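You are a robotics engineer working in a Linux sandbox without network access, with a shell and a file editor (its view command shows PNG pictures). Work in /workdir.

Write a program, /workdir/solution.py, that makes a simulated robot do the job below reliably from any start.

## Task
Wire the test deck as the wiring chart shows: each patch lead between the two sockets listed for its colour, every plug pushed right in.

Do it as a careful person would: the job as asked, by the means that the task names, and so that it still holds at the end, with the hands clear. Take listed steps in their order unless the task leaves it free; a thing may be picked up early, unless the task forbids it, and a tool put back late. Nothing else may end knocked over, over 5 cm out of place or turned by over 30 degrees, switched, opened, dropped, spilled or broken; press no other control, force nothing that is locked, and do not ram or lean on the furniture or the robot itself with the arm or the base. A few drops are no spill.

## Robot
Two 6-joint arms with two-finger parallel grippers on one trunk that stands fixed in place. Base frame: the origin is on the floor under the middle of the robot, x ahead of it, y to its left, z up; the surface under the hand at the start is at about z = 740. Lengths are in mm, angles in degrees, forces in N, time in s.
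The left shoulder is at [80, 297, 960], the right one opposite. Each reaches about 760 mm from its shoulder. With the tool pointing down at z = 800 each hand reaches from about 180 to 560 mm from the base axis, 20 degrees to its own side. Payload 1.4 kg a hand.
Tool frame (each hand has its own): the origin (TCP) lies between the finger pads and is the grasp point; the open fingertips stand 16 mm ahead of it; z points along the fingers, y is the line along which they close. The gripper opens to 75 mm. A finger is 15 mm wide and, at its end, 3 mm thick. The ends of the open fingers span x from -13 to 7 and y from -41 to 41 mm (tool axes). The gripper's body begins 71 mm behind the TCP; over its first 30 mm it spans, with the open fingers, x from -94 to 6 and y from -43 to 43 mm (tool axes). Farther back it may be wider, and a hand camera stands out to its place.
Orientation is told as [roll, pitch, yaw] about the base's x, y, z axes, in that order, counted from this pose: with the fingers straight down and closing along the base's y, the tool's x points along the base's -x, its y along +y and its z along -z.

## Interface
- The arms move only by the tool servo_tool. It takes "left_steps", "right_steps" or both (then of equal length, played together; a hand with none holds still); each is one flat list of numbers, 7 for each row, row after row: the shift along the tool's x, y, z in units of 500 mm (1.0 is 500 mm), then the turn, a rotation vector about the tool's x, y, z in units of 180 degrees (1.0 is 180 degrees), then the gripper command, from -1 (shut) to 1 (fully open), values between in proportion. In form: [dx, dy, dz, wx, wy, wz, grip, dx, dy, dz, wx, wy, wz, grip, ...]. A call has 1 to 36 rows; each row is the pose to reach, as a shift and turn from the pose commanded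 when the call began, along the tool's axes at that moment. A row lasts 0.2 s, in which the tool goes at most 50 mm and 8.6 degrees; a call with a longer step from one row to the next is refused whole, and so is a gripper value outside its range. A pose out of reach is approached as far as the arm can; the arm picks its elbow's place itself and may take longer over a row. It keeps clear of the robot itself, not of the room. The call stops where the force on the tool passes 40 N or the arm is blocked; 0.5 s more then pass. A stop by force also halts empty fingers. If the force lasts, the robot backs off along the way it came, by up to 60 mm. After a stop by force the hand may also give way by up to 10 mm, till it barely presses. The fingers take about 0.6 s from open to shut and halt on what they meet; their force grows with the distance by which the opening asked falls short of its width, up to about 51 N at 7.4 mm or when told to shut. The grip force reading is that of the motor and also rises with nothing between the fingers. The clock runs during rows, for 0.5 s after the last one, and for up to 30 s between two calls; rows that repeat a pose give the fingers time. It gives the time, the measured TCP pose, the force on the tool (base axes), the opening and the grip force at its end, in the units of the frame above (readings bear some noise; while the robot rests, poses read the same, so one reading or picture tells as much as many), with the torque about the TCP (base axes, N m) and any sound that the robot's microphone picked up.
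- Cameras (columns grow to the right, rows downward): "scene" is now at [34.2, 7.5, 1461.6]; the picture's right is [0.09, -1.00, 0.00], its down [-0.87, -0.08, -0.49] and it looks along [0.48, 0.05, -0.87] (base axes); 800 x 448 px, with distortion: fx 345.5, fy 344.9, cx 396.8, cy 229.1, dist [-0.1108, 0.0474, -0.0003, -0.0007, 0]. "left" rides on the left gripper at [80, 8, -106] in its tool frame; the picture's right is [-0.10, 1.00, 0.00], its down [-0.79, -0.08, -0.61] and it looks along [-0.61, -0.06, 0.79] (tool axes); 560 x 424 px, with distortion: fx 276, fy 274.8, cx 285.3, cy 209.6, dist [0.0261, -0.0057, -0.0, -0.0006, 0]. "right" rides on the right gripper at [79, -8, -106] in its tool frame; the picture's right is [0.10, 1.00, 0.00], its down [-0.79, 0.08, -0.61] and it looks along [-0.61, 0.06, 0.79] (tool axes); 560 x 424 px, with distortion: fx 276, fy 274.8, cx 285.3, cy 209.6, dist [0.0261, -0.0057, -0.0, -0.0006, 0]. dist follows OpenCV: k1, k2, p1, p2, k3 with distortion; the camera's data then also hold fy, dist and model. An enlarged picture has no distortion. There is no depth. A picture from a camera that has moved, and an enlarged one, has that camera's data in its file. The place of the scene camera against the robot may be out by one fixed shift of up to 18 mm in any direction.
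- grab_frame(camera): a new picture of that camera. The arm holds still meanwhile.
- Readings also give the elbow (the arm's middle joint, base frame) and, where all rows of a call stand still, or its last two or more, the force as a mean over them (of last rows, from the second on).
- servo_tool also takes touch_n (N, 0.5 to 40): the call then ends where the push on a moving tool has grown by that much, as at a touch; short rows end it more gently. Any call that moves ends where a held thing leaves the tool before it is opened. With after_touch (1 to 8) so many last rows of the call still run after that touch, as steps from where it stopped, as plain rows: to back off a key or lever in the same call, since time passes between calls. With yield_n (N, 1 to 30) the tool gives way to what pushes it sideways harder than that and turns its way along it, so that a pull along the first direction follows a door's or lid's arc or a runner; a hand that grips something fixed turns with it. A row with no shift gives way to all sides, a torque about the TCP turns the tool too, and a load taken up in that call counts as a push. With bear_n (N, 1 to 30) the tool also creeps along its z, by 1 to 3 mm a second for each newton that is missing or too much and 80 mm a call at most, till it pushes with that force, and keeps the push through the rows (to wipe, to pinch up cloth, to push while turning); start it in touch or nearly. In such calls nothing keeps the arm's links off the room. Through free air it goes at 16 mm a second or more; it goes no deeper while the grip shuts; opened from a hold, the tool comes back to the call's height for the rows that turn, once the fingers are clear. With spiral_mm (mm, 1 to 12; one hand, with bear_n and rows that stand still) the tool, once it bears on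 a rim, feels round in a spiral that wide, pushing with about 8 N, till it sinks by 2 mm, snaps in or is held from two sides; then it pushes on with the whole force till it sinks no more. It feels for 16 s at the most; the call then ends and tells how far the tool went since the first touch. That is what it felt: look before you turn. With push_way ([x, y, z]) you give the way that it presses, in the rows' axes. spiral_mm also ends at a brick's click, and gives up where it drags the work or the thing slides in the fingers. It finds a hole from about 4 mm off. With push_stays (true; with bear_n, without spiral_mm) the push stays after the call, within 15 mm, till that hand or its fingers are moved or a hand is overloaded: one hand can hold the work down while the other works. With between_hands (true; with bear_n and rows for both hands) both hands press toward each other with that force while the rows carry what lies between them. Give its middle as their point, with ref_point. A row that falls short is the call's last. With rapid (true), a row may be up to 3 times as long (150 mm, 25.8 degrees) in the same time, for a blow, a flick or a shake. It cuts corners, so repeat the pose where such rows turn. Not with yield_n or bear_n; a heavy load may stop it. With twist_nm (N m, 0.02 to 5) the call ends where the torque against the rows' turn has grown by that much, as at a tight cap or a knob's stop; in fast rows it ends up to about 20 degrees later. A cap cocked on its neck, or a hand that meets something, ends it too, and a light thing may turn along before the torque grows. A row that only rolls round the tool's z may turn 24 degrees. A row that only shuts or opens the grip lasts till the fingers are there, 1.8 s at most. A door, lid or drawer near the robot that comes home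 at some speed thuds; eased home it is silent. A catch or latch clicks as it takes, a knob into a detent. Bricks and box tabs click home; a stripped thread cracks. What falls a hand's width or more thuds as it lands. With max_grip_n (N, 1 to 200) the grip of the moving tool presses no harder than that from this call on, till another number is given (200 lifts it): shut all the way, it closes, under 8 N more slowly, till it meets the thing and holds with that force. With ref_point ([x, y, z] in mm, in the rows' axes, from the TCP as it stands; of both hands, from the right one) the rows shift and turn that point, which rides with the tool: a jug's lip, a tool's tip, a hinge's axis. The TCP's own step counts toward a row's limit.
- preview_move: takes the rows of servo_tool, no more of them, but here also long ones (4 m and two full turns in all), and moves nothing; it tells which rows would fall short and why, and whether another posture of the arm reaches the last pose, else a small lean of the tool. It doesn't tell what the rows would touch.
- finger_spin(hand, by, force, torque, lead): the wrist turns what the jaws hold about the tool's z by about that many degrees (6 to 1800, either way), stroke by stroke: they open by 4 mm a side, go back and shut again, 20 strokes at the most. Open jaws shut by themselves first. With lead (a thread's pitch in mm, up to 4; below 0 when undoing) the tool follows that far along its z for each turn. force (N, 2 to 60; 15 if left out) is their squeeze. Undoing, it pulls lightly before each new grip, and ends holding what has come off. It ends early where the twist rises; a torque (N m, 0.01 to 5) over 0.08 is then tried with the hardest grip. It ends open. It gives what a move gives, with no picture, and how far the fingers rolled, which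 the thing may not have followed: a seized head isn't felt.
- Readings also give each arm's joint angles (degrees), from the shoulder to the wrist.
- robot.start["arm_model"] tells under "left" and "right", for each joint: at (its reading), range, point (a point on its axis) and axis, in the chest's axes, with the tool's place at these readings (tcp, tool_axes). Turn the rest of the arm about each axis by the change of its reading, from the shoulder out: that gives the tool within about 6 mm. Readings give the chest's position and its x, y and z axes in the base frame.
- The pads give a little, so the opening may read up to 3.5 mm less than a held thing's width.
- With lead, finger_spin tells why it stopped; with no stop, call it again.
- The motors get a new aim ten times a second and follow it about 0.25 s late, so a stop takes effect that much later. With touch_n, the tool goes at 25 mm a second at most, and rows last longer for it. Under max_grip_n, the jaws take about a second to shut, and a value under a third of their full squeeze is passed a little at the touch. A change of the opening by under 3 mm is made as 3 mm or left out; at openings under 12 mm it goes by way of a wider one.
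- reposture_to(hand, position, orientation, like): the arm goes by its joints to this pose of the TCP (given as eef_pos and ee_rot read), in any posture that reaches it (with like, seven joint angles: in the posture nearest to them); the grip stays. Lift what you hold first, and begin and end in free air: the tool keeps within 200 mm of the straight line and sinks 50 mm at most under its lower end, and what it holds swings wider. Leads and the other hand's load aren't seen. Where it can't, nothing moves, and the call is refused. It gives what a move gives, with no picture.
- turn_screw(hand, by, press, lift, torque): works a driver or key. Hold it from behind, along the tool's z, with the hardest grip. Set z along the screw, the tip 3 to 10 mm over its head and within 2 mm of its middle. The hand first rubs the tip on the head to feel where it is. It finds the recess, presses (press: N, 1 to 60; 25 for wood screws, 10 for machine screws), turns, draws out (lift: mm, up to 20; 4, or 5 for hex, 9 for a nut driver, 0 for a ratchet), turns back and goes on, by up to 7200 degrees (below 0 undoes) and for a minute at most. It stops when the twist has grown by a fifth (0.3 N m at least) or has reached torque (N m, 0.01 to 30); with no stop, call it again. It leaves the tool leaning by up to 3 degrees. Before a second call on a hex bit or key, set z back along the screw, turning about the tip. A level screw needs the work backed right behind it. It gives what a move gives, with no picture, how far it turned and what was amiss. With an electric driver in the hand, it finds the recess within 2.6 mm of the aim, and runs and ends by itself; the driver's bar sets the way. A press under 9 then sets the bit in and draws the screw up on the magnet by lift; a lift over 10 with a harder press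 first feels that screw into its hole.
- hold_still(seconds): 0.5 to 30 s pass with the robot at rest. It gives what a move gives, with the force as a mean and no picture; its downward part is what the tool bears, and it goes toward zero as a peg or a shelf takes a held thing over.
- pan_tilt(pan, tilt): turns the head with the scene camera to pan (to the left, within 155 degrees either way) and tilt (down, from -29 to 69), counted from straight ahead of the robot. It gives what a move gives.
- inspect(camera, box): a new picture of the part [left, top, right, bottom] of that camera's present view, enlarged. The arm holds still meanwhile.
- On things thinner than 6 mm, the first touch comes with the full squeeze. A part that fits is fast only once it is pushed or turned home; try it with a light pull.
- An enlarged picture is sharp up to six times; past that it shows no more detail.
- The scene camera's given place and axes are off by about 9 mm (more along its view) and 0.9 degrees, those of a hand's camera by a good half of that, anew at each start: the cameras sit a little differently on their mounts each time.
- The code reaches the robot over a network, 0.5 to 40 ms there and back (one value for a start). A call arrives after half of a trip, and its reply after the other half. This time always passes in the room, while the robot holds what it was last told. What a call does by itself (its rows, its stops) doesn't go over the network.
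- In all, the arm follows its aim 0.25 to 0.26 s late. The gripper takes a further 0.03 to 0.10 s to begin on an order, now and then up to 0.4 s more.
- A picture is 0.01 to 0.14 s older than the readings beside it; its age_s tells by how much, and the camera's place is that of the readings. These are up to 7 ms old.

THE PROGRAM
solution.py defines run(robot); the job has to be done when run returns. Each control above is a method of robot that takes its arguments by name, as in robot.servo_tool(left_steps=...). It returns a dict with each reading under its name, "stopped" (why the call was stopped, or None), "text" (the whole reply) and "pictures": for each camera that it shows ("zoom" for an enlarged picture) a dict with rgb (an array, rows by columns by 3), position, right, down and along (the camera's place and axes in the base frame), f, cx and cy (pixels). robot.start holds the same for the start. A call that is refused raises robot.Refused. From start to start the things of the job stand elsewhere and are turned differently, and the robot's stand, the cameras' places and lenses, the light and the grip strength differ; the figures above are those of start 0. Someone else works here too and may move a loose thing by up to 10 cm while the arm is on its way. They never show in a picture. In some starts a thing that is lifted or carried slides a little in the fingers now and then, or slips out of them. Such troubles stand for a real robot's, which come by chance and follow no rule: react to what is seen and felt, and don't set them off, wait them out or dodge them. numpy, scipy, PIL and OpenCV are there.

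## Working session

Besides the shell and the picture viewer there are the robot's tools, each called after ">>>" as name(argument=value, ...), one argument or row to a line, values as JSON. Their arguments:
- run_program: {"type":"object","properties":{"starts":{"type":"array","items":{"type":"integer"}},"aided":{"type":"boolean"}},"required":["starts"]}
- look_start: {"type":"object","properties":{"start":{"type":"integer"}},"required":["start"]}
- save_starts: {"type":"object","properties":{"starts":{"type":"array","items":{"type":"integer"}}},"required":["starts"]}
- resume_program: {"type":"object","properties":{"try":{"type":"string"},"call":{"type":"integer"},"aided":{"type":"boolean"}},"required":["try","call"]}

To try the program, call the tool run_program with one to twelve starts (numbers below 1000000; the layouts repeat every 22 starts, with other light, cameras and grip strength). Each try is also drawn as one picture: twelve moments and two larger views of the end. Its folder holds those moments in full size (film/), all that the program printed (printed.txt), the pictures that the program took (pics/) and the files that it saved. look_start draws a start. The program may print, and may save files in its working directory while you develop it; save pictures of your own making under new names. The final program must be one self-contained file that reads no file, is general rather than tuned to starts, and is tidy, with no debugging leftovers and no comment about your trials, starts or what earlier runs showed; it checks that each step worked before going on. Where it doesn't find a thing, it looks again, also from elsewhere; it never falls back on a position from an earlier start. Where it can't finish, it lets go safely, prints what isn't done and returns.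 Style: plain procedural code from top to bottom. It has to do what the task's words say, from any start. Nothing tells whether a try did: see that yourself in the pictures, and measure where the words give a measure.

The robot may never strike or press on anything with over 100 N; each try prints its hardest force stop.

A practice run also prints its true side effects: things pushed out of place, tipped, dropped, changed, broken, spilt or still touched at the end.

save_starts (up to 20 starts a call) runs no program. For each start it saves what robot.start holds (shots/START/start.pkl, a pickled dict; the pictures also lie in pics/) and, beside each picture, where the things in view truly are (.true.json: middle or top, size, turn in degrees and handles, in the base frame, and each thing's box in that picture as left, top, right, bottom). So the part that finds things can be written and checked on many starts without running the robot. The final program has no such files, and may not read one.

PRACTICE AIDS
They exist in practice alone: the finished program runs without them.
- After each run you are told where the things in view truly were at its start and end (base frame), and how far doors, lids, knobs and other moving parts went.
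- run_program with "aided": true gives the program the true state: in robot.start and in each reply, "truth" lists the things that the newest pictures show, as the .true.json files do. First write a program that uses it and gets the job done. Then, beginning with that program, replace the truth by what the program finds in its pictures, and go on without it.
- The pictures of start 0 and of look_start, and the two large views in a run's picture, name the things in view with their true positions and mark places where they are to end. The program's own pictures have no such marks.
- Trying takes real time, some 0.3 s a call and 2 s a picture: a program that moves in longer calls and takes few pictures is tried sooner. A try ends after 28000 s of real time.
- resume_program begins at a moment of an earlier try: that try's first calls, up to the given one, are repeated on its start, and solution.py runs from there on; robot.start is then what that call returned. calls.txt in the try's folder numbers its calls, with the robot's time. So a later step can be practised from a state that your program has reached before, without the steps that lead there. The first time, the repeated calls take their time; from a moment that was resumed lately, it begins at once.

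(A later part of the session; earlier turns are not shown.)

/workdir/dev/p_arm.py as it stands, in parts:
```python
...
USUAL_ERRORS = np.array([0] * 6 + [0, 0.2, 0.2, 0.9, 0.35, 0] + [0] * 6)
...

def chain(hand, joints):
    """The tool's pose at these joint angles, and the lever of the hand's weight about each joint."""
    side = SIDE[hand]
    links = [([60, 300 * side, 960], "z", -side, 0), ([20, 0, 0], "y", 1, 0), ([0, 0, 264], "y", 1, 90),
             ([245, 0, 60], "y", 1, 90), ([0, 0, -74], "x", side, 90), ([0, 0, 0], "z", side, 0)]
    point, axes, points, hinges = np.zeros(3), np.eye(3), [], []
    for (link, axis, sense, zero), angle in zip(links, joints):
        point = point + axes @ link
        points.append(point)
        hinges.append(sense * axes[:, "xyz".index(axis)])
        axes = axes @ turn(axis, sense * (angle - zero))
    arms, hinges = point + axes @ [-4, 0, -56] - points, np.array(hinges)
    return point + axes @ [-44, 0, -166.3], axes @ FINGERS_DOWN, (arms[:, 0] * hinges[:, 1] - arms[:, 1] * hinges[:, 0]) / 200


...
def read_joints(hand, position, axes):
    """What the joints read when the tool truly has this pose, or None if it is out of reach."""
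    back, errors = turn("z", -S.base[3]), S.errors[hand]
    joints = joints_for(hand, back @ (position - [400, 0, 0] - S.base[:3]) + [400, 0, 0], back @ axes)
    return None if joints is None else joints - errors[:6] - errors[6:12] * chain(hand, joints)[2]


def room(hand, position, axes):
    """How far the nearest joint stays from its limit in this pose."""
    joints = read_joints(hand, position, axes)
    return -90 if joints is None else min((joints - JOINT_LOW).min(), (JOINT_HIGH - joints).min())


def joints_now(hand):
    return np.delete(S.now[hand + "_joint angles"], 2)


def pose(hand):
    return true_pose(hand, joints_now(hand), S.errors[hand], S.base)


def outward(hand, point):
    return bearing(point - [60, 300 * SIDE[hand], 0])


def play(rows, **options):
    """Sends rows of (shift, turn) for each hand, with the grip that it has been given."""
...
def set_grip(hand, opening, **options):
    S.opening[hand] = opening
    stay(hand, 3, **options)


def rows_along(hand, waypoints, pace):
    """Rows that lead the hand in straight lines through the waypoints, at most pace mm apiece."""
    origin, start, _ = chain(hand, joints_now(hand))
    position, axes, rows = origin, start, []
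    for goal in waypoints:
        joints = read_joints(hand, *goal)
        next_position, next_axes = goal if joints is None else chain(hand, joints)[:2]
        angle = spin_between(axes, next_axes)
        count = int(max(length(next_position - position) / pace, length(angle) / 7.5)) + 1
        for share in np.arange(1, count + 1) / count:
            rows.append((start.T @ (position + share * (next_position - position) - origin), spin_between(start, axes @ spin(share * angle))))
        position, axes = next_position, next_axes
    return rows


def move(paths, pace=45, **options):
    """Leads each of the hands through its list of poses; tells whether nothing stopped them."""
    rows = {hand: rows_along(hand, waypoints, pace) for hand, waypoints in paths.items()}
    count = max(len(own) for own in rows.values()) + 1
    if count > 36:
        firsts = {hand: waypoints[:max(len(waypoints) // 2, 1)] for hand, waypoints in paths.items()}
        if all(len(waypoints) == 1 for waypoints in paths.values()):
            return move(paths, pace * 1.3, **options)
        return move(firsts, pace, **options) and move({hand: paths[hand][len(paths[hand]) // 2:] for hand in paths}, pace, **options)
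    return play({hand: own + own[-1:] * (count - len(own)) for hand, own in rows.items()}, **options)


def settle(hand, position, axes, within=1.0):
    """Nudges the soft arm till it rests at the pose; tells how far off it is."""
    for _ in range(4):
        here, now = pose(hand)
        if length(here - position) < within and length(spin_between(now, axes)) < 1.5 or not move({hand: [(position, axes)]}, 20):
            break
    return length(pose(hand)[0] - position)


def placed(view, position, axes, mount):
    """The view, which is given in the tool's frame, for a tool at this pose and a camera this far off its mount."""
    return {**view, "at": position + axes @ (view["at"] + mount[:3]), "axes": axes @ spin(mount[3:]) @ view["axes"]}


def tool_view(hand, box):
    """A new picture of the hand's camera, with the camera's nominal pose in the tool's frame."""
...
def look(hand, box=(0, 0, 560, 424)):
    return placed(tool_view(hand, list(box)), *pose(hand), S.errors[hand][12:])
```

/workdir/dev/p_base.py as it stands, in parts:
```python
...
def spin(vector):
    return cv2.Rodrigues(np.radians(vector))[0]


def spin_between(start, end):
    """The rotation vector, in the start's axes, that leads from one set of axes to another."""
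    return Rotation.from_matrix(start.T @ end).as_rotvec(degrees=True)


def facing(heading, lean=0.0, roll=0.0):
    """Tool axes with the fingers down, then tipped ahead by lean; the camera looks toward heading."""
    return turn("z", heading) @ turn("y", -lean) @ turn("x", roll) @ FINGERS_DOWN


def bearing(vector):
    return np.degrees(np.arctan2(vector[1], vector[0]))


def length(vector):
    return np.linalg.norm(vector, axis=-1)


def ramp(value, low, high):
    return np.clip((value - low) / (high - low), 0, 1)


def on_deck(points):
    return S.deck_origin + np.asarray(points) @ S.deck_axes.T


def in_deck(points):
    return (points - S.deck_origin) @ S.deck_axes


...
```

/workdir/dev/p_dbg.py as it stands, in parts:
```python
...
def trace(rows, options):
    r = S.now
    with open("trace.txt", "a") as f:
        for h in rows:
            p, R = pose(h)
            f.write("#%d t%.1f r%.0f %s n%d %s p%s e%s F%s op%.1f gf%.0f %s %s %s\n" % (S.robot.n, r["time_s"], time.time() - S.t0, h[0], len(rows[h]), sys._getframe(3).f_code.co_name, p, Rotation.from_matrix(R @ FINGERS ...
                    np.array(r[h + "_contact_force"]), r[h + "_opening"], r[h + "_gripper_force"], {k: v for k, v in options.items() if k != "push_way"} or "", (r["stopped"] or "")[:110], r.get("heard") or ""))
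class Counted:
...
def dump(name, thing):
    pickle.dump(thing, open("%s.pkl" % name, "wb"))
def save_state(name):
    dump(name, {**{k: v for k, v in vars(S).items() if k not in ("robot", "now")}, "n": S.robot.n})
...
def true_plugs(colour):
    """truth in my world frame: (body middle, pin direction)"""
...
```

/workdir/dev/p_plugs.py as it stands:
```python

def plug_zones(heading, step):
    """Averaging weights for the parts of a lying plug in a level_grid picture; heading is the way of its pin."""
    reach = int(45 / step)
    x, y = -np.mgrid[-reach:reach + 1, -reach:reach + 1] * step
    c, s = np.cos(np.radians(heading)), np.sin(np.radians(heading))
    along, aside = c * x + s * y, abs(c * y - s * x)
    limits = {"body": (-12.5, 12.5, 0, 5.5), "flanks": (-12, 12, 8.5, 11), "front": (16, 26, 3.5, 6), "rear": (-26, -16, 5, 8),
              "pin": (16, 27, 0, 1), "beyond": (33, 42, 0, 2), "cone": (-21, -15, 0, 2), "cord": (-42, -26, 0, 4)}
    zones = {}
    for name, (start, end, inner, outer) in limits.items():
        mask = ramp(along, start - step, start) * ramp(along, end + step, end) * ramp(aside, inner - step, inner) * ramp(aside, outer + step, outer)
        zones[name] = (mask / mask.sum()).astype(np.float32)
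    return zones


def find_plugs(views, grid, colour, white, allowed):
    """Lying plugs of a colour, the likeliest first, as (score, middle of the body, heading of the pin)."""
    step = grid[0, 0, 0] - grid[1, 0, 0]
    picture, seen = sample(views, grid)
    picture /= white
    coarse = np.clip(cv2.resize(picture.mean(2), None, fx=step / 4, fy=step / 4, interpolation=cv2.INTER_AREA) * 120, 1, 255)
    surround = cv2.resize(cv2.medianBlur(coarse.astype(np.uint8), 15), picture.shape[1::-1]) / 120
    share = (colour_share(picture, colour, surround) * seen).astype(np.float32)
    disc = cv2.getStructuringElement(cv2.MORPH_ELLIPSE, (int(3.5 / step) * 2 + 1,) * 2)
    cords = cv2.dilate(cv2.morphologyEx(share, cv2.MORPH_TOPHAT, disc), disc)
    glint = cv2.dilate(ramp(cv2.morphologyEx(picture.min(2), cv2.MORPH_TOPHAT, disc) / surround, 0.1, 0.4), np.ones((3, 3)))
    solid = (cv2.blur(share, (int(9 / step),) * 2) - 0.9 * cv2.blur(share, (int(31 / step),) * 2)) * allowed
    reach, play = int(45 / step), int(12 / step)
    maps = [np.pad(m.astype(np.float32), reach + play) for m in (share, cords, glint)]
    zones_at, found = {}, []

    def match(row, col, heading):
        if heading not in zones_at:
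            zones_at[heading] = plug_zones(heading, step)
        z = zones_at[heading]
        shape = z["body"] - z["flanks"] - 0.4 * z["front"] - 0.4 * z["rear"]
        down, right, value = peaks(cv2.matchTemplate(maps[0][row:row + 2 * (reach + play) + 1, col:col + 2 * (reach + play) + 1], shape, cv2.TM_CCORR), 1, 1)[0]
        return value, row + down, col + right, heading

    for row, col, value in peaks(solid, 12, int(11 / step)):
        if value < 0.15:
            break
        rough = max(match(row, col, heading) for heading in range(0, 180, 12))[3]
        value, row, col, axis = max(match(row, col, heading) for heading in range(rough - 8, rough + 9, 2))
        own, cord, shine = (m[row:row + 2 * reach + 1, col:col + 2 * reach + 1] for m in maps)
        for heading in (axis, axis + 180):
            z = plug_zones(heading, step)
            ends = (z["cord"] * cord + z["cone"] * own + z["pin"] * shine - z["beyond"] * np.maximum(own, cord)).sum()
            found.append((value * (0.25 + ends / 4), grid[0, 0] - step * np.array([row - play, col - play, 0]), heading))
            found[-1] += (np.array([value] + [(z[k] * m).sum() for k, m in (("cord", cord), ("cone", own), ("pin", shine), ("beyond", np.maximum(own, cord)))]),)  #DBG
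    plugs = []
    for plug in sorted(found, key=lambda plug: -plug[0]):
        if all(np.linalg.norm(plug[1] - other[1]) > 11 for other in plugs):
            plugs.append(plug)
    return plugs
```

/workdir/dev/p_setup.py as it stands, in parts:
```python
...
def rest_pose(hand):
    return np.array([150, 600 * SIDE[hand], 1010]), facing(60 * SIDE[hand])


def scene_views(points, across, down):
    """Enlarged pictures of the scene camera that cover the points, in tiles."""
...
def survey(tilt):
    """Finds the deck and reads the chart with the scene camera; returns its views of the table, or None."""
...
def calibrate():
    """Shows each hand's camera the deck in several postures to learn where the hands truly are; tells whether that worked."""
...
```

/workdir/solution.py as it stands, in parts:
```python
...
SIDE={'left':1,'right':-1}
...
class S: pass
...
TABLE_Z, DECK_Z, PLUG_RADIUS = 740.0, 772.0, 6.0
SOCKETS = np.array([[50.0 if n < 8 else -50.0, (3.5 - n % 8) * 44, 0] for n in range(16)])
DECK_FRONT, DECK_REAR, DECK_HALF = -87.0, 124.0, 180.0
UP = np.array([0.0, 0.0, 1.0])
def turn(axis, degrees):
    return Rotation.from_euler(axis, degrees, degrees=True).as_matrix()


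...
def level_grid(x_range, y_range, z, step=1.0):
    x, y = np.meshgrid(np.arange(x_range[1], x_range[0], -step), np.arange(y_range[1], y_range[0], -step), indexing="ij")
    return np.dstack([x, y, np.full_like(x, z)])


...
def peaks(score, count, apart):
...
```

```bash
cd /workdir; python3 - <<'EOF'
s=open('dev/p_plugs.py').read()
s=s.replace('\n\ndef plug_zones','\n\n# ---------------------------------------------------------------- lying plugs\n\ndef plug_zones',1)
s=s.replace('"cord": (-42, -26, 0, 4)}','"cord": (-42, -26, 0, 4),\n              "fingers": (-20, 10, 9, 20)}')
s=s.replace('''def find_plugs(views, grid, colour, white, allowed):
    """Lying plugs of a colour, the likeliest first, as (score, middle of the body, heading of the pin)."""''','''def find_plugs(views, grid, colour, white, allowed):
    """Lying plugs of a colour, the likeliest first: the middle of the body, the way of the pin, and how crowded it is."""''')
s=s.replace('''    maps = [np.pad(m.astype(np.float32), reach + play) for m in (share, cords, glint)]''','''    tint = np.log(cv2.blur(picture, (3, 3)) + 0.05)
    tint -= 0.7 * tint.mean(2, keepdims=True)
    things = ramp(length(tint - np.median(tint[seen & allowed], 0)), 0.25, 0.4)
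    maps = [np.pad(m.astype(np.float32), reach + play) for m in (share, cords, glint, things)]''')
s=s.replace("for row, col, value in peaks(solid, 12, int(11 / step)):","for row, col, value in peaks(solid, 20, int(11 / step)):")
s=s.replace("own, cord, shine = (","own, cord, shine, near = (")
i=s.index("            found.append((value * (0.25"); 
s=s[:i]+'''            found.append(SimpleNamespace(score=value * (1 + ends) / 4, at=grid[0, 0] - step * np.array([row - play, col - play, 0]),
                                         way=heading, crowd=(z["fingers"] * near).sum()))
    plugs = []
    for plug in sorted(found, key=lambda plug: -plug.score):
        if all(length(plug.at - other.at) > 11 for other in plugs):
            plugs.append(plug)
    log("   plugs", colour, " | ".join("%.2f %d,%d w%d c%.2f" % (p.score, p.at[0], p.at[1], p.way, p.crowd) for p in plugs[:3]))  #DBG
    return [plug for plug in plugs if plug.score > 0.5]


def behind_chart(points):
    """How far the points lie within the chart's outline, were it a solid wedge; below 0 they are clear of it."""
    left, right = S.chart_corners
    along = (left - right) / length(left - right)
    offset = points - right
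    deep = offset @ np.cross(along, UP) - 0.25 * offset[..., 2]
    return np.minimum(deep, np.minimum(offset @ along, length(left - right) - offset @ along))


def plugs_on_table(views, camera, colour, x_range, y_range, step=1.0):
    grid = level_grid(x_range, y_range, TABLE_Z + BODY_RADIUS, step)
    x, y, _ = np.moveaxis(in_deck(grid), -1, 0)
    free = ((x < DECK_FRONT) | (x > DECK_REAR) | (abs(y) > DECK_HALF)) & (behind_chart(grid) < 0)
    return find_plugs(views, grid, colour, S.white[camera], free)
'''
open('dev/p_plugs.py','w').write(s)
s=open('dev/p_arm.py').read()
i=s.index("def rows_along"); j=s.index("def settle")
s=s[:i]+'''def rows_along(hand, waypoints, pace):
    """Rows that lead the hand through the waypoints at most pace mm apiece: short ways straight, long ones by the joints."""
    joints = joints_now(hand)
    origin, start, _ = chain(hand, joints)
    track = [(origin, start)]
    for goal in waypoints:
        target = read_joints(hand, *goal)
        if target is None:
            raise Setback(f"the {hand} hand can't reach {goal[0].round()}")
        (position, axes), end = track[-1], chain(hand, target)[:2]
        angle, count = spin_between(axes, end[1]), 0
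        while True:
            count += 1
            shares = np.arange(count + 1) / count
            if length(end[0] - position) < 150 and abs(target - joints).max() < 45:
                leg = [(position + share * (end[0] - position), axes @ spin(share * angle)) for share in shares]
            else:
                leg = [chain(hand, joints + share * (target - joints))[:2] for share in shares]
            if all(length(a[0] - b[0]) < pace and np.trace(a[1].T @ b[1]) > 1 + 2 * np.cos(np.radians(8)) for a, b in zip(leg, leg[1:])):
                break
        track, joints = track + leg[1:], target
    return track


def move(paths, pace=45, **options):
    """Leads each of the hands through its list of poses; tells whether nothing stopped them."""
    tracks = {hand: rows_along(hand, waypoints, pace) for hand, waypoints in paths.items()}
    count = max(len(track) for track in tracks.values()) + 1
    for first in range(0, count - 1, 20):
        rows = {}
        for hand, track in tracks.items():
            (origin, start), *rest = (track + track[-1:] * count)[first:min(first + 21, count)]
            rows[hand] = [(start.T @ (position - origin), spin_between(start, axes)) for position, axes in rest]
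        if not play(rows, **options):
            return False
    return True


'''+s[j:]
s=s.replace("def chain(hand, joints):",'''class Setback(Exception):
    """A step didn't work; the message tells what."""


def chain(hand, joints):''')
open('dev/p_arm.py','w').write(s)
EOF
cat > dev/p_work.py <<'EOF'


# ---------------------------------------------------------------- picking up and laying out

GRIP_POINT = np.array([0.5, 0, 10])
STRIP = DECK_FRONT - 45
PICK_OPENING = 24
GRIPPER = np.array([[x, side * y, z] for side in (-1, 1) for x, y, z in [
    (7, 16, 16), (-6, 16, 16), (7, 20, 0), (-20, 20, 0), (7, 26, -20), (-36, 26, -20), (-60, 34, -50), (7, 45, -71), (-45, 45, -71),
    (-94, 45, -71), (-94, 45, -101), (-90, 45, -170), (100, 30, -85), (60, 30, -85), (100, 30, -125)]])


def ready_pose(hand):
    return np.array([330, 390 * SIDE[hand], 980]), facing(0)


def clearance(position, axes):
    """How far the gripper keeps from the deck, with what stands on it, and from the chart."""
    points = position + GRIPPER @ axes.T
    x, y, z = in_deck(points).T
    box = np.max([DECK_FRONT - x, x - DECK_REAR, abs(y) - DECK_HALF, z], 0)
    fittings = np.max([-58 - x, x - 115, abs(y) - 170, z - 38], 0)
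    return min(box.min(), fittings.min(), -behind_chart(points).max())


def grasp_pose(plug, lean, backward):
    axes = facing(plug.way + (0 if backward else 180), lean)
    return plug.at - axes @ (GRIP_POINT + [lean / 12, 0, 0]), axes


def plan_pick(plugs, wanted):
    """The best way to take one of the plugs: upright with the pin toward the camera and by the wanted hand, if it can be."""
    plans = []
    for plug in plugs:
        for hand in SIDE:
            for lean in (0, 12, 24, 36):
                for backward in (False, True):
                    position, axes = grasp_pose(plug, lean, backward)
                    spare = min(room(hand, position, axes), room(hand, position - 70 * axes[:, 2], axes))
                    if spare > 2:
                        cost = (30 * (hand != wanted) + 0.3 * lean + 8 * (lean > 0) + 15 * backward + 60 * plug.crowd
                                + max(8 - spare, 0) + 3 * max(10 - clearance(position, axes), 0))
                        plans.append(SimpleNamespace(cost=cost, plug=plug, hand=hand, lean=lean, backward=backward))
    if not plans:
        raise Setback("its plugs are out of reach")
    return min(plans, key=lambda plan: plan.cost)


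def above(hand, point, heading=None):
    """A pose at the point, or as near to it as the hand gets, with the fingers as upright as they can be."""
    point = np.array(point, float)
    heading = outward(hand, point) if heading is None else heading
    for _ in range(40):
        for lean in range(0, 51, 10):
            if room(hand, point, facing(heading, lean)) > 6:
                return point, facing(heading, lean)
        point += 10 * np.sign(330 - length(point[:2] - [60, 300 * SIDE[hand]])) * turn("z", outward(hand, point))[:, 0]
    raise Setback(f"the {hand} hand can't get near {point.round()}")


def plugs_near(hand, colour, point, within, step=1.0):
    view = look(hand)
    plugs = plugs_on_table([view], hand, colour, point[0] + np.array([-within, within]), point[1] + np.array([-within, within]), step)
    return plugs


def pick(plan, colour):
    """Takes the planned plug, looking at it twice on the way down."""
    hand, plug = plan.hand, plan.plug
    S.opening[hand] = 40
    position, axes = grasp_pose(plug, plan.lean, plan.backward)
    path = [(position - 70 * axes[:, 2], axes)]
    if length(pose(hand)[0] - path[0][0]) > 120:
        path.insert(0, above(hand, [*path[0][0][:2], 900], plug.way + (0 if plan.backward else 180)))
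    move({hand: path, OTHER[hand]: [ready_pose(OTHER[hand])]})
    for within, step, height in ((90, 1.0, 32), (55, 0.5, 0)):
        seen = [p for p in plugs_near(hand, colour, plug.at, within, step) if length(p.at - plug.at) < within / 3]
        if not seen or np.cos(np.radians(seen[0].way - plug.way)) < 0.8:
            raise Setback("its plug wasn't where it had been seen")
        plug = seen[0]
        log("   err", [(plug.at - p, (plug.way - bearing(d) + 180) % 360 - 180) for p, d in true_plugs(colour) if length(p - plug.at) < 25])  #DBG
        position, axes = grasp_pose(plug, plan.lean, plan.backward)
        if height:
            move({hand: [(position - height * axes[:, 2], axes)]})
    S.opening[hand] = PICK_OPENING
    move({hand: [(position - 16 * axes[:, 2], axes)]}, 20)
    settle(hand, position - 16 * axes[:, 2], axes)
    move({hand: [(position - 5 * UP, axes)]}, 5, touch_n=4)
    log("   down", axes.T @ (pose(hand)[0] - position), S.now["stopped"])  #DBG
    set_grip(hand, 0, max_grip_n=200)
    log("   grip", S.now[hand + "_opening"], S.now[hand + "_gripper_force"])  #DBG
    if not 9 < S.now[hand + "_opening"] < 12.5:
        raise Setback("the fingers didn't close on its plug")
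    move({hand: [(position + 40 * UP, axes)]}, 20)


def check_hold(hand):
    if not 9 < S.now[hand + "_opening"] < 12.5:
        raise Setback("its plug slipped out")


def lay_out(hand, across):
    """Lifts the held plug till the other one hangs free, and lays that one in front of the deck, its pin toward the hand's side."""
    side, start = SIDE[hand], pose(hand)[0]
    lane = STRIP - 22
    path = [above(hand, [*start[:2], 900]), above(hand, [*start[:2], 1095])]
    if side * in_deck(start)[1] > DECK_HALF and in_deck(start)[0] > DECK_FRONT:
        path.append(above(hand, on_deck([lane + 20, side * max(side * across + 70, DECK_HALF + 80), 1095 - DECK_Z])))
    for back, z in ((-70, 1095), (10, 1000), (90, 900)):
        path.append(above(hand, on_deck([lane, across - side * back, z - DECK_Z])))
    move({hand: path}, 25)
    check_hold(hand)


def put_down(hand, across):
    """Lays the held plug in front of the deck and lifts the hand clear; returns where it lies."""
    heading = bearing(S.deck_axes[:, 0])
    position, axes = above(hand, on_deck([STRIP, across, -2]), heading)
    move({hand: [(position + 50 * UP, axes), (position, axes)]}, 25)
    move({hand: [(position - 22 * UP, axes)]}, 5, touch_n=4)
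    set_grip(hand, PICK_OPENING)
    move({hand: [(position + 60 * UP, axes)]}, 25)
    return position


# ---------------------------------------------------------------- turning the plug upright

PIN_ANGLE = 24


def helper_pose(holder, position, axes, angle, radius):
    """The other hand's pose that puts the edge of its shut fingers at this place beside the held plug."""
    side = SIDE[holder]
    own = axes @ FINGERS_DOWN @ facing(75 * side, 68)
    edge = position + axes @ (GRIP_POINT + radius * turn("y", angle)[:, 2])
    return edge - own @ [6, -6 * side, 3], own


def edge_place(holder):
    """The angle and radius, about the held plug, at which the edge of the other hand's fingers is."""
    (position, axes), (other, own) = pose(holder), pose(OTHER[holder])
    edge, along = axes.T @ (other + own @ [6, -6 * SIDE[holder], 3] - position) - GRIP_POINT, axes.T @ own @ [0, 0.25 * SIDE[holder], 1]
    x, _, z = edge - along * edge[1] / along[1]
    return np.degrees(np.arctan2(x, z)), np.hypot(x, z)


def meeting_pose(holder, near):
    """Where both hands can comfortably meet, close to the given point."""
    helper, side, options = OTHER[holder], SIDE[holder], []
    for x in (300, 330, 360):
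        for y in near[1] + np.arange(-120, 121, 20):
            for heading in (-10, -25, -40):
                for lean in (0, 15, 30):
                    position, axes = np.array([x, y, 880]), facing(heading * side, lean)
                    other, own = helper_pose(holder, position, axes, 40, 22)
                    wrist = other + own @ [-44, 0, -166]
                    spare = min(room(holder, position, axes), room(helper, other, own), room(helper, other - 70 * own[:, 2] + 40 * UP, own))
                    cost = 0.1 * length(position[:2] - near[:2]) + 0.2 * lean + 3 * max(10 - spare, 0) + 0.3 * max(210 - length(wrist[:2]), 0)
                    options.append((cost, position, axes))
    return min(options, key=lambda option: option[0])[1:]


def tip_plug(holder, near, start_angle):
    """Turns the held plug in a light grip, with the other hand's fingers, till its pin points nearly along the fingers."""
    helper = OTHER[holder]
    position, axes = meeting_pose(holder, near)
    other, own = helper_pose(holder, position, axes, start_angle + 35, 26)
    apart = other - 70 * own[:, 2] + 25 * axes[:, 0] + 20 * UP, own
    S.opening[helper] = 0
    move({holder: [(position, axes)], helper: [apart]})
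    check_hold(holder)
    other, own = helper_pose(holder, *pose(holder), start_angle + 35, 26)
    move({helper: [(other + 15 * axes[:, 0], own)]}, 30)
    settle(helper, other, own, 1.5)
    set_grip(holder, 0, max_grip_n=7)
    for _ in range(8):
        angle, radius = edge_place(holder)
        log("   edge", angle, radius, S.now[helper + "_contact_force"], S.now[holder + "_opening"])  #DBG
        if angle < PIN_ANGLE + 9:
            break
        goal = max(min(angle, start_angle + 15) - 30, PIN_ANGLE + 4)
        move({helper: [helper_pose(holder, *pose(holder), a, 22) for a in np.linspace(angle, goal, 4)[1:]]}, 8)
    set_grip(holder, 0, max_grip_n=200)
    other, own = pose(helper)
    move({helper: [(other + 25 * axes[:, 0], own), apart, ready_pose(helper)]})
    check_hold(holder)
    return angle - 5
EOF
cat > dev/x2.py <<'EOF'


def held_truth(hand, colour):
    p, R = pose(hand)
    return [(R.T @ (c - p), np.degrees(np.arctan2((R.T @ d)[0], (R.T @ d)[2])), np.degrees(np.arcsin((R.T @ d)[1]))) for c, d in true_plugs(colour) if length(c - p) < 40]


def held_shot(hand, colour, name):
    v = tool_view(hand, [200, 100, 380, 235])
    log("   held", name, held_truth(hand, colour))
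    dump(name, dict(view=placed(v, np.zeros(3), np.eye(3), S.errors[hand][12:]), truth=held_truth(hand, colour), white=S.white[hand], pose=pose(hand), colour=colour))
    cv2.imwrite(name + ".png", v["rgb"][:, :, ::-1])


def overview(name):
    v = scene_views(on_deck([[x, y, 0] for x in (-220, 150) for y in (-330, 330)]), 1, 1)[0]
    cv2.imwrite(name + ".png", v["rgb"][:, :, ::-1])


def run(robot):
    S.robot, S.now, S.t0 = Counted(robot), robot.start, time.time()
    S.errors, S.base, S.white = {hand: USUAL_ERRORS for hand in SIDE}, np.zeros(4), {}
    S.opening = {hand: 75 for hand in SIDE}
    move({hand: [rest_pose(hand)] for hand in SIDE})
    views = survey(58)
    S.plugs = {colour: plugs_on_table(views, "scene", colour, (170, 760), (-560, 660))[:2] for colour in COLOURS}
    calibrate()
    save_state("state")
    log("calls", S.robot.n, time.time() - S.t0)
    colour = ["red", "yellow", "purple", "white"][int(S.deck_origin[0]) % 4]
    try:
        socket = max(S.wiring[colour])
        target = on_deck(SOCKETS[socket])
        plan = plan_pick(S.plugs[colour], "left" if colour in ("red", "purple") else "right")
        hand = plan.hand
        log(colour, plan)
        pick(plan, colour)
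        held_shot(hand, colour, "h0")
        y = SOCKETS[socket][1] if colour != "white" else -60
        lay_out(hand, y + 100 * SIDE[hand])
        held_shot(hand, colour, "h1")
        log("  other", [(in_deck(c), bearing(d)) for c, d in true_plugs(colour)], y + 100 * SIDE[hand])
        overview("o1")
        tip_plug(hand, on_deck([STRIP, y, 0]), 90 + plan.lean)
        held_shot(hand, colour, "h2")
        overview("o2")
        p, R = pose(hand)
        move({hand: [(p + [0, 15, -20], R)]})
        held_shot(hand, colour, "h3")
        move({hand: [(p + [20, 0, 0], R @ turn("y", 20))]})
        held_shot(hand, colour, "h4")
        save_state("state2")
    except Setback as e:
        log("SETBACK", e)
    log("calls", S.robot.n, time.time() - S.t0)
EOF
cat > dev/mk.sh <<'EOF'
#!/bin/bash
cd /workdir; f=""; for n in base deck chart plugs arm setup work "$@"; do if [ -f dev/p_$n.py ]; then f="$f dev/p_$n.py"; else f="$f dev/$n.py"; fi; done
cat $f > solution.py; python3 -c "import ast;ast.parse(open('solution.py').read())"; wc -l solution.py
EOF
chmod +x dev/mk.sh; dev/mk.sh dbg x2
```

```text
933 solution.py
```

>>> run_program(
  starts=[26,27,28,29],
  aided=true,
)

```text
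start 26: the program ran to its end; ended at 116 s after 93 calls; force stops 0; side effects: pc white lead b is still touched; picture: runs/014_start26/film.png
truly, at the start (base frame, mm): blue patch lead middle [523.0, 492.0, 743.0]; blue banana plug middle [427.0, 469.0, 746.0], turned -61.0 degrees; blue banana plug middle [452.0, 423.0, 746.0], turned -62.0 degrees; red patch lead middle [458.0, 312.0, 743.0]; red banana plug middle [371.0, 360.0, 746.0], turned -104.0 degrees; red banana plug middle [359.0, 310.0, 746.0], turned -104.0 degrees; white patch lead middle [469.0, -248.0, 743.0]; white banana plug middle [402.0, -174.0, 746.0], turned -123.0 degrees; white banana plug middle [374.0, -218.0, 746.0], turned -123.0 degrees; yellow patch lead middle [372.0, -287.0, 743.0]; yellow banana plug middle [276.0, -261.0, 746.0], turned -90.0 degrees; yellow banana plug middle [276.0, -313.0, 746.0], turned -90.0 degrees; purple patch lead middle [634.0, 402.0, 743.0]; purple banana plug middle [552.0, 459.0, 746.0], turned -110.0 degrees; purple banana plug middle [535.0, 410.0, 746.0], turned -110.0 degrees; black patch lead middle [670.0, 353.0, 744.0]
truly, at the end (base frame, mm): blue patch lead middle [523.0, 492.0, 743.0]; blue banana plug middle [427.0, 469.0, 746.0], turned -61.0 degrees; blue banana plug middle [452.0, 423.0, 746.0], turned -62.0 degrees; red patch lead middle [458.0, 312.0, 743.0]; red banana plug middle [371.0, 360.0, 746.0], turned -104.0 degrees; red banana plug middle [359.0, 310.0, 746.0], turned -104.0 degrees; white patch lead middle [340.0, 28.0, 786.0]; white banana plug middle [291.0, -80.0, 747.0], turned -9.0 degrees; white banana plug middle [313.0, 20.0, 845.0], turned -83.0 degrees; yellow banana plug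 middle [276.0, -261.0, 746.0], turned -90.0 degrees; purple patch lead middle [634.0, 402.0, 743.0]; purple banana plug middle [552.0, 459.0, 746.0], turned -110.0 degrees; purple banana plug middle [535.0, 410.0, 746.0], turned -110.0 degrees; black patch lead middle [670.0, 353.0, 744.0]; black banana plug middle [572.0, 366.0, 746.0], turned -84.0 degrees; black banana plug middle [578.0, 314.0, 746.0], turned -82.0 degrees

start 27: the program ran to its end; ended at 81 s after 66 calls; force stops 0; side effects: none; picture: runs/014_start27/film.png
truly, at the start (base frame, mm): blue patch lead middle [467.0, 446.0, 743.0]; blue banana plug middle [368.0, 469.0, 746.0], turned -72.0 degrees; blue banana plug middle [384.0, 419.0, 746.0], turned -72.0 degrees; red patch lead middle [368.0, 227.0, 743.0]; red banana plug middle [272.0, 247.0, 746.0], turned -89.0 degrees; red banana plug middle [273.0, 195.0, 746.0], turned -89.0 degrees; white patch lead middle [401.0, -236.0, 743.0]; white banana plug middle [302.0, -249.0, 746.0], turned -67.0 degrees; white banana plug middle [322.0, -297.0, 746.0], turned -67.0 degrees; yellow patch lead middle [476.0, -408.0, 743.0]; yellow banana plug middle [408.0, -336.0, 746.0], turned -121.0 degrees; yellow banana plug middle [381.0, -380.0, 746.0], turned -121.0 degrees; purple patch lead middle [731.0, 336.0, 743.0]; purple banana plug middle [650.0, 392.0, 746.0], turned -110.0 degrees; purple banana plug middle [632.0, 344.0, 746.0], turned -110.0 degrees; black patch lead middle [631.0, 313.0, 743.0]
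truly, at the end (base frame, mm): blue patch lead middle [467.0, 446.0, 743.0]; blue banana plug middle [368.0, 469.0, 746.0], turned -72.0 degrees; blue banana plug middle [384.0, 419.0, 746.0], turned -72.0 degrees; red patch lead middle [368.0, 227.0, 743.0]; red banana plug middle [272.0, 247.0, 746.0], turned -89.0 degrees; red banana plug middle [273.0, 195.0, 746.0], turned -89.0 degrees; white patch lead middle [401.0, -236.0, 743.0]; white banana plug middle [302.0, -249.0, 746.0], turned -67.0 degrees; white banana plug middle [322.0, -297.0, 746.0], turned -67.0 degrees; yellow patch lead middle [476.0, -408.0, 743.0]; yellow banana plug middle [408.0, -336.0, 746.0], turned -121.0 degrees; yellow banana plug middle [381.0, -380.0, 746.0], turned -121.0 degrees; purple patch lead middle [732.0, 335.0, 743.0]; purple banana plug middle [651.0, 392.0, 746.0], turned -110.0 degrees; purple banana plug middle [632.0, 344.0, 746.0], turned -110.0 degrees; black patch lead middle [631.0, 313.0, 743.0]

start 28: the program ran to its end; ended at 66 s after 55 calls; force stops 0; side effects: none; picture: runs/014_start28/film.png
truly, at the start (base frame, mm): blue patch lead middle [368.0, 312.0, 743.0]; blue banana plug middle [273.0, 340.0, 746.0], turned -91.0 degrees; blue banana plug middle [272.0, 288.0, 746.0], turned -91.0 degrees; red patch lead middle [413.0, 155.0, 743.0]; red banana plug middle [335.0, 212.0, 746.0], turned -117.0 degrees; red banana plug middle [311.0, 166.0, 746.0], turned -117.0 degrees; white patch lead middle [380.0, -325.0, 743.0]; white banana plug middle [290.0, -284.0, 746.0], turned -100.0 degrees; white banana plug middle [281.0, -335.0, 746.0], turned -100.0 degrees; yellow patch lead middle [538.0, -412.0,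 743.0]; yellow banana plug middle [436.0, -422.0, 746.0], turned -56.0 degrees; yellow banana plug middle [465.0, -464.0, 746.0], turned -56.0 degrees; purple patch lead middle [666.0, 235.0, 743.0]; purple banana plug middle [586.0, 301.0, 746.0], turned -116.0 degrees; purple banana plug middle [572.0, 251.0, 746.0], turned -118.0 degrees; black patch lead middle [629.0, 172.0, 744.0]
truly, at the end (base frame, mm): blue patch lead middle [368.0, 312.0, 743.0]; blue banana plug middle [273.0, 340.0, 746.0], turned -91.0 degrees; blue banana plug middle [272.0, 288.0, 746.0], turned -91.0 degrees; red patch lead middle [413.0, 155.0, 743.0]; red banana plug middle [335.0, 212.0, 746.0], turned -117.0 degrees; red banana plug middle [311.0, 166.0, 746.0], turned -117.0 degrees; white patch lead middle [380.0, -325.0, 743.0]; white banana plug middle [290.0, -284.0, 746.0], turned -100.0 degrees; white banana plug middle [281.0, -335.0, 746.0], turned -100.0 degrees; yellow patch lead middle [538.0, -412.0, 743.0]; yellow banana plug middle [436.0, -422.0, 746.0], turned -56.0 degrees; yellow banana plug middle [465.0, -464.0, 746.0], turned -56.0 degrees; purple patch lead middle [666.0, 235.0, 743.0]; purple banana plug middle [586.0, 301.0, 746.0], turned -116.0 degrees; purple banana plug middle [572.0, 251.0, 746.0], turned -118.0 degrees; black patch lead middle [629.0, 172.0, 744.0]

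start 29: the program ran to its end; ended at 106 s after 84 calls; force stops 0; side effects: pc purple lead b is still touched; picture: runs/014_start29/film.png
truly, at the start (base frame, mm): blue patch lead middle [423.0, 264.0, 743.0]; blue banana plug middle [342.0, 322.0, 746.0], turned -110.0 degrees; blue banana plug middle [324.0, 273.0, 746.0], turned -111.0 degrees; red patch lead middle [386.0, 139.0, 743.0]; red banana plug middle [313.0, 185.0, 746.0], turned -125.0 degrees; red banana plug middle [283.0, 142.0, 746.0], turned -125.0 degrees; white patch lead middle [466.0, -385.0, 743.0]; white banana plug middle [379.0, -337.0, 746.0], turned -103.0 degrees; white banana plug middle [367.0, -387.0, 746.0], turned -104.0 degrees; yellow patch lead middle [393.0, -489.0, 743.0]; yellow banana plug middle [306.0, -441.0, 746.0], turned -104.0 degrees; yellow banana plug middle [294.0, -492.0, 746.0], turned -104.0 degrees; purple patch lead middle [626.0, 296.0, 743.0]; purple banana plug middle [548.0, 358.0, 746.0], turned -113.0 degrees; purple banana plug middle [527.0, 311.0, 746.0], turned -113.0 degrees; black patch lead middle [607.0, 186.0, 743.0]
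truly, at the end (base frame, mm): blue patch lead middle [423.0, 264.0, 743.0]; blue banana plug middle [342.0, 322.0, 746.0], turned -110.0 degrees; blue banana plug middle [324.0, 273.0, 746.0], turned -111.0 degrees; red patch lead middle [386.0, 139.0, 743.0]; red banana plug middle [313.0, 185.0, 746.0], turned -125.0 degrees; red banana plug middle [283.0, 142.0, 746.0], turned -125.0 degrees; white patch lead middle [466.0, -385.0, 743.0]; white banana plug middle [379.0, -337.0, 746.0], turned -103.0 degrees; white banana plug middle [367.0, -387.0, 746.0], turned -104.0 degrees; yellow patch lead middle [393.0, -489.0, 743.0]; yellow banana plug middle [306.0, -441.0, 746.0], turned -104.0 degrees; yellow banana plug middle [294.0, -492.0, 746.0], turned -104.0 degrees; purple patch lead middle [355.0, -187.0, 798.0]; purple banana plug middle [314.0, -116.0, 746.0], turned 12.0 degrees; purple banana plug middle [343.0, -104.0, 841.0], turned -114.0 degrees; black patch lead middle [607.0, 186.0, 743.0]
```

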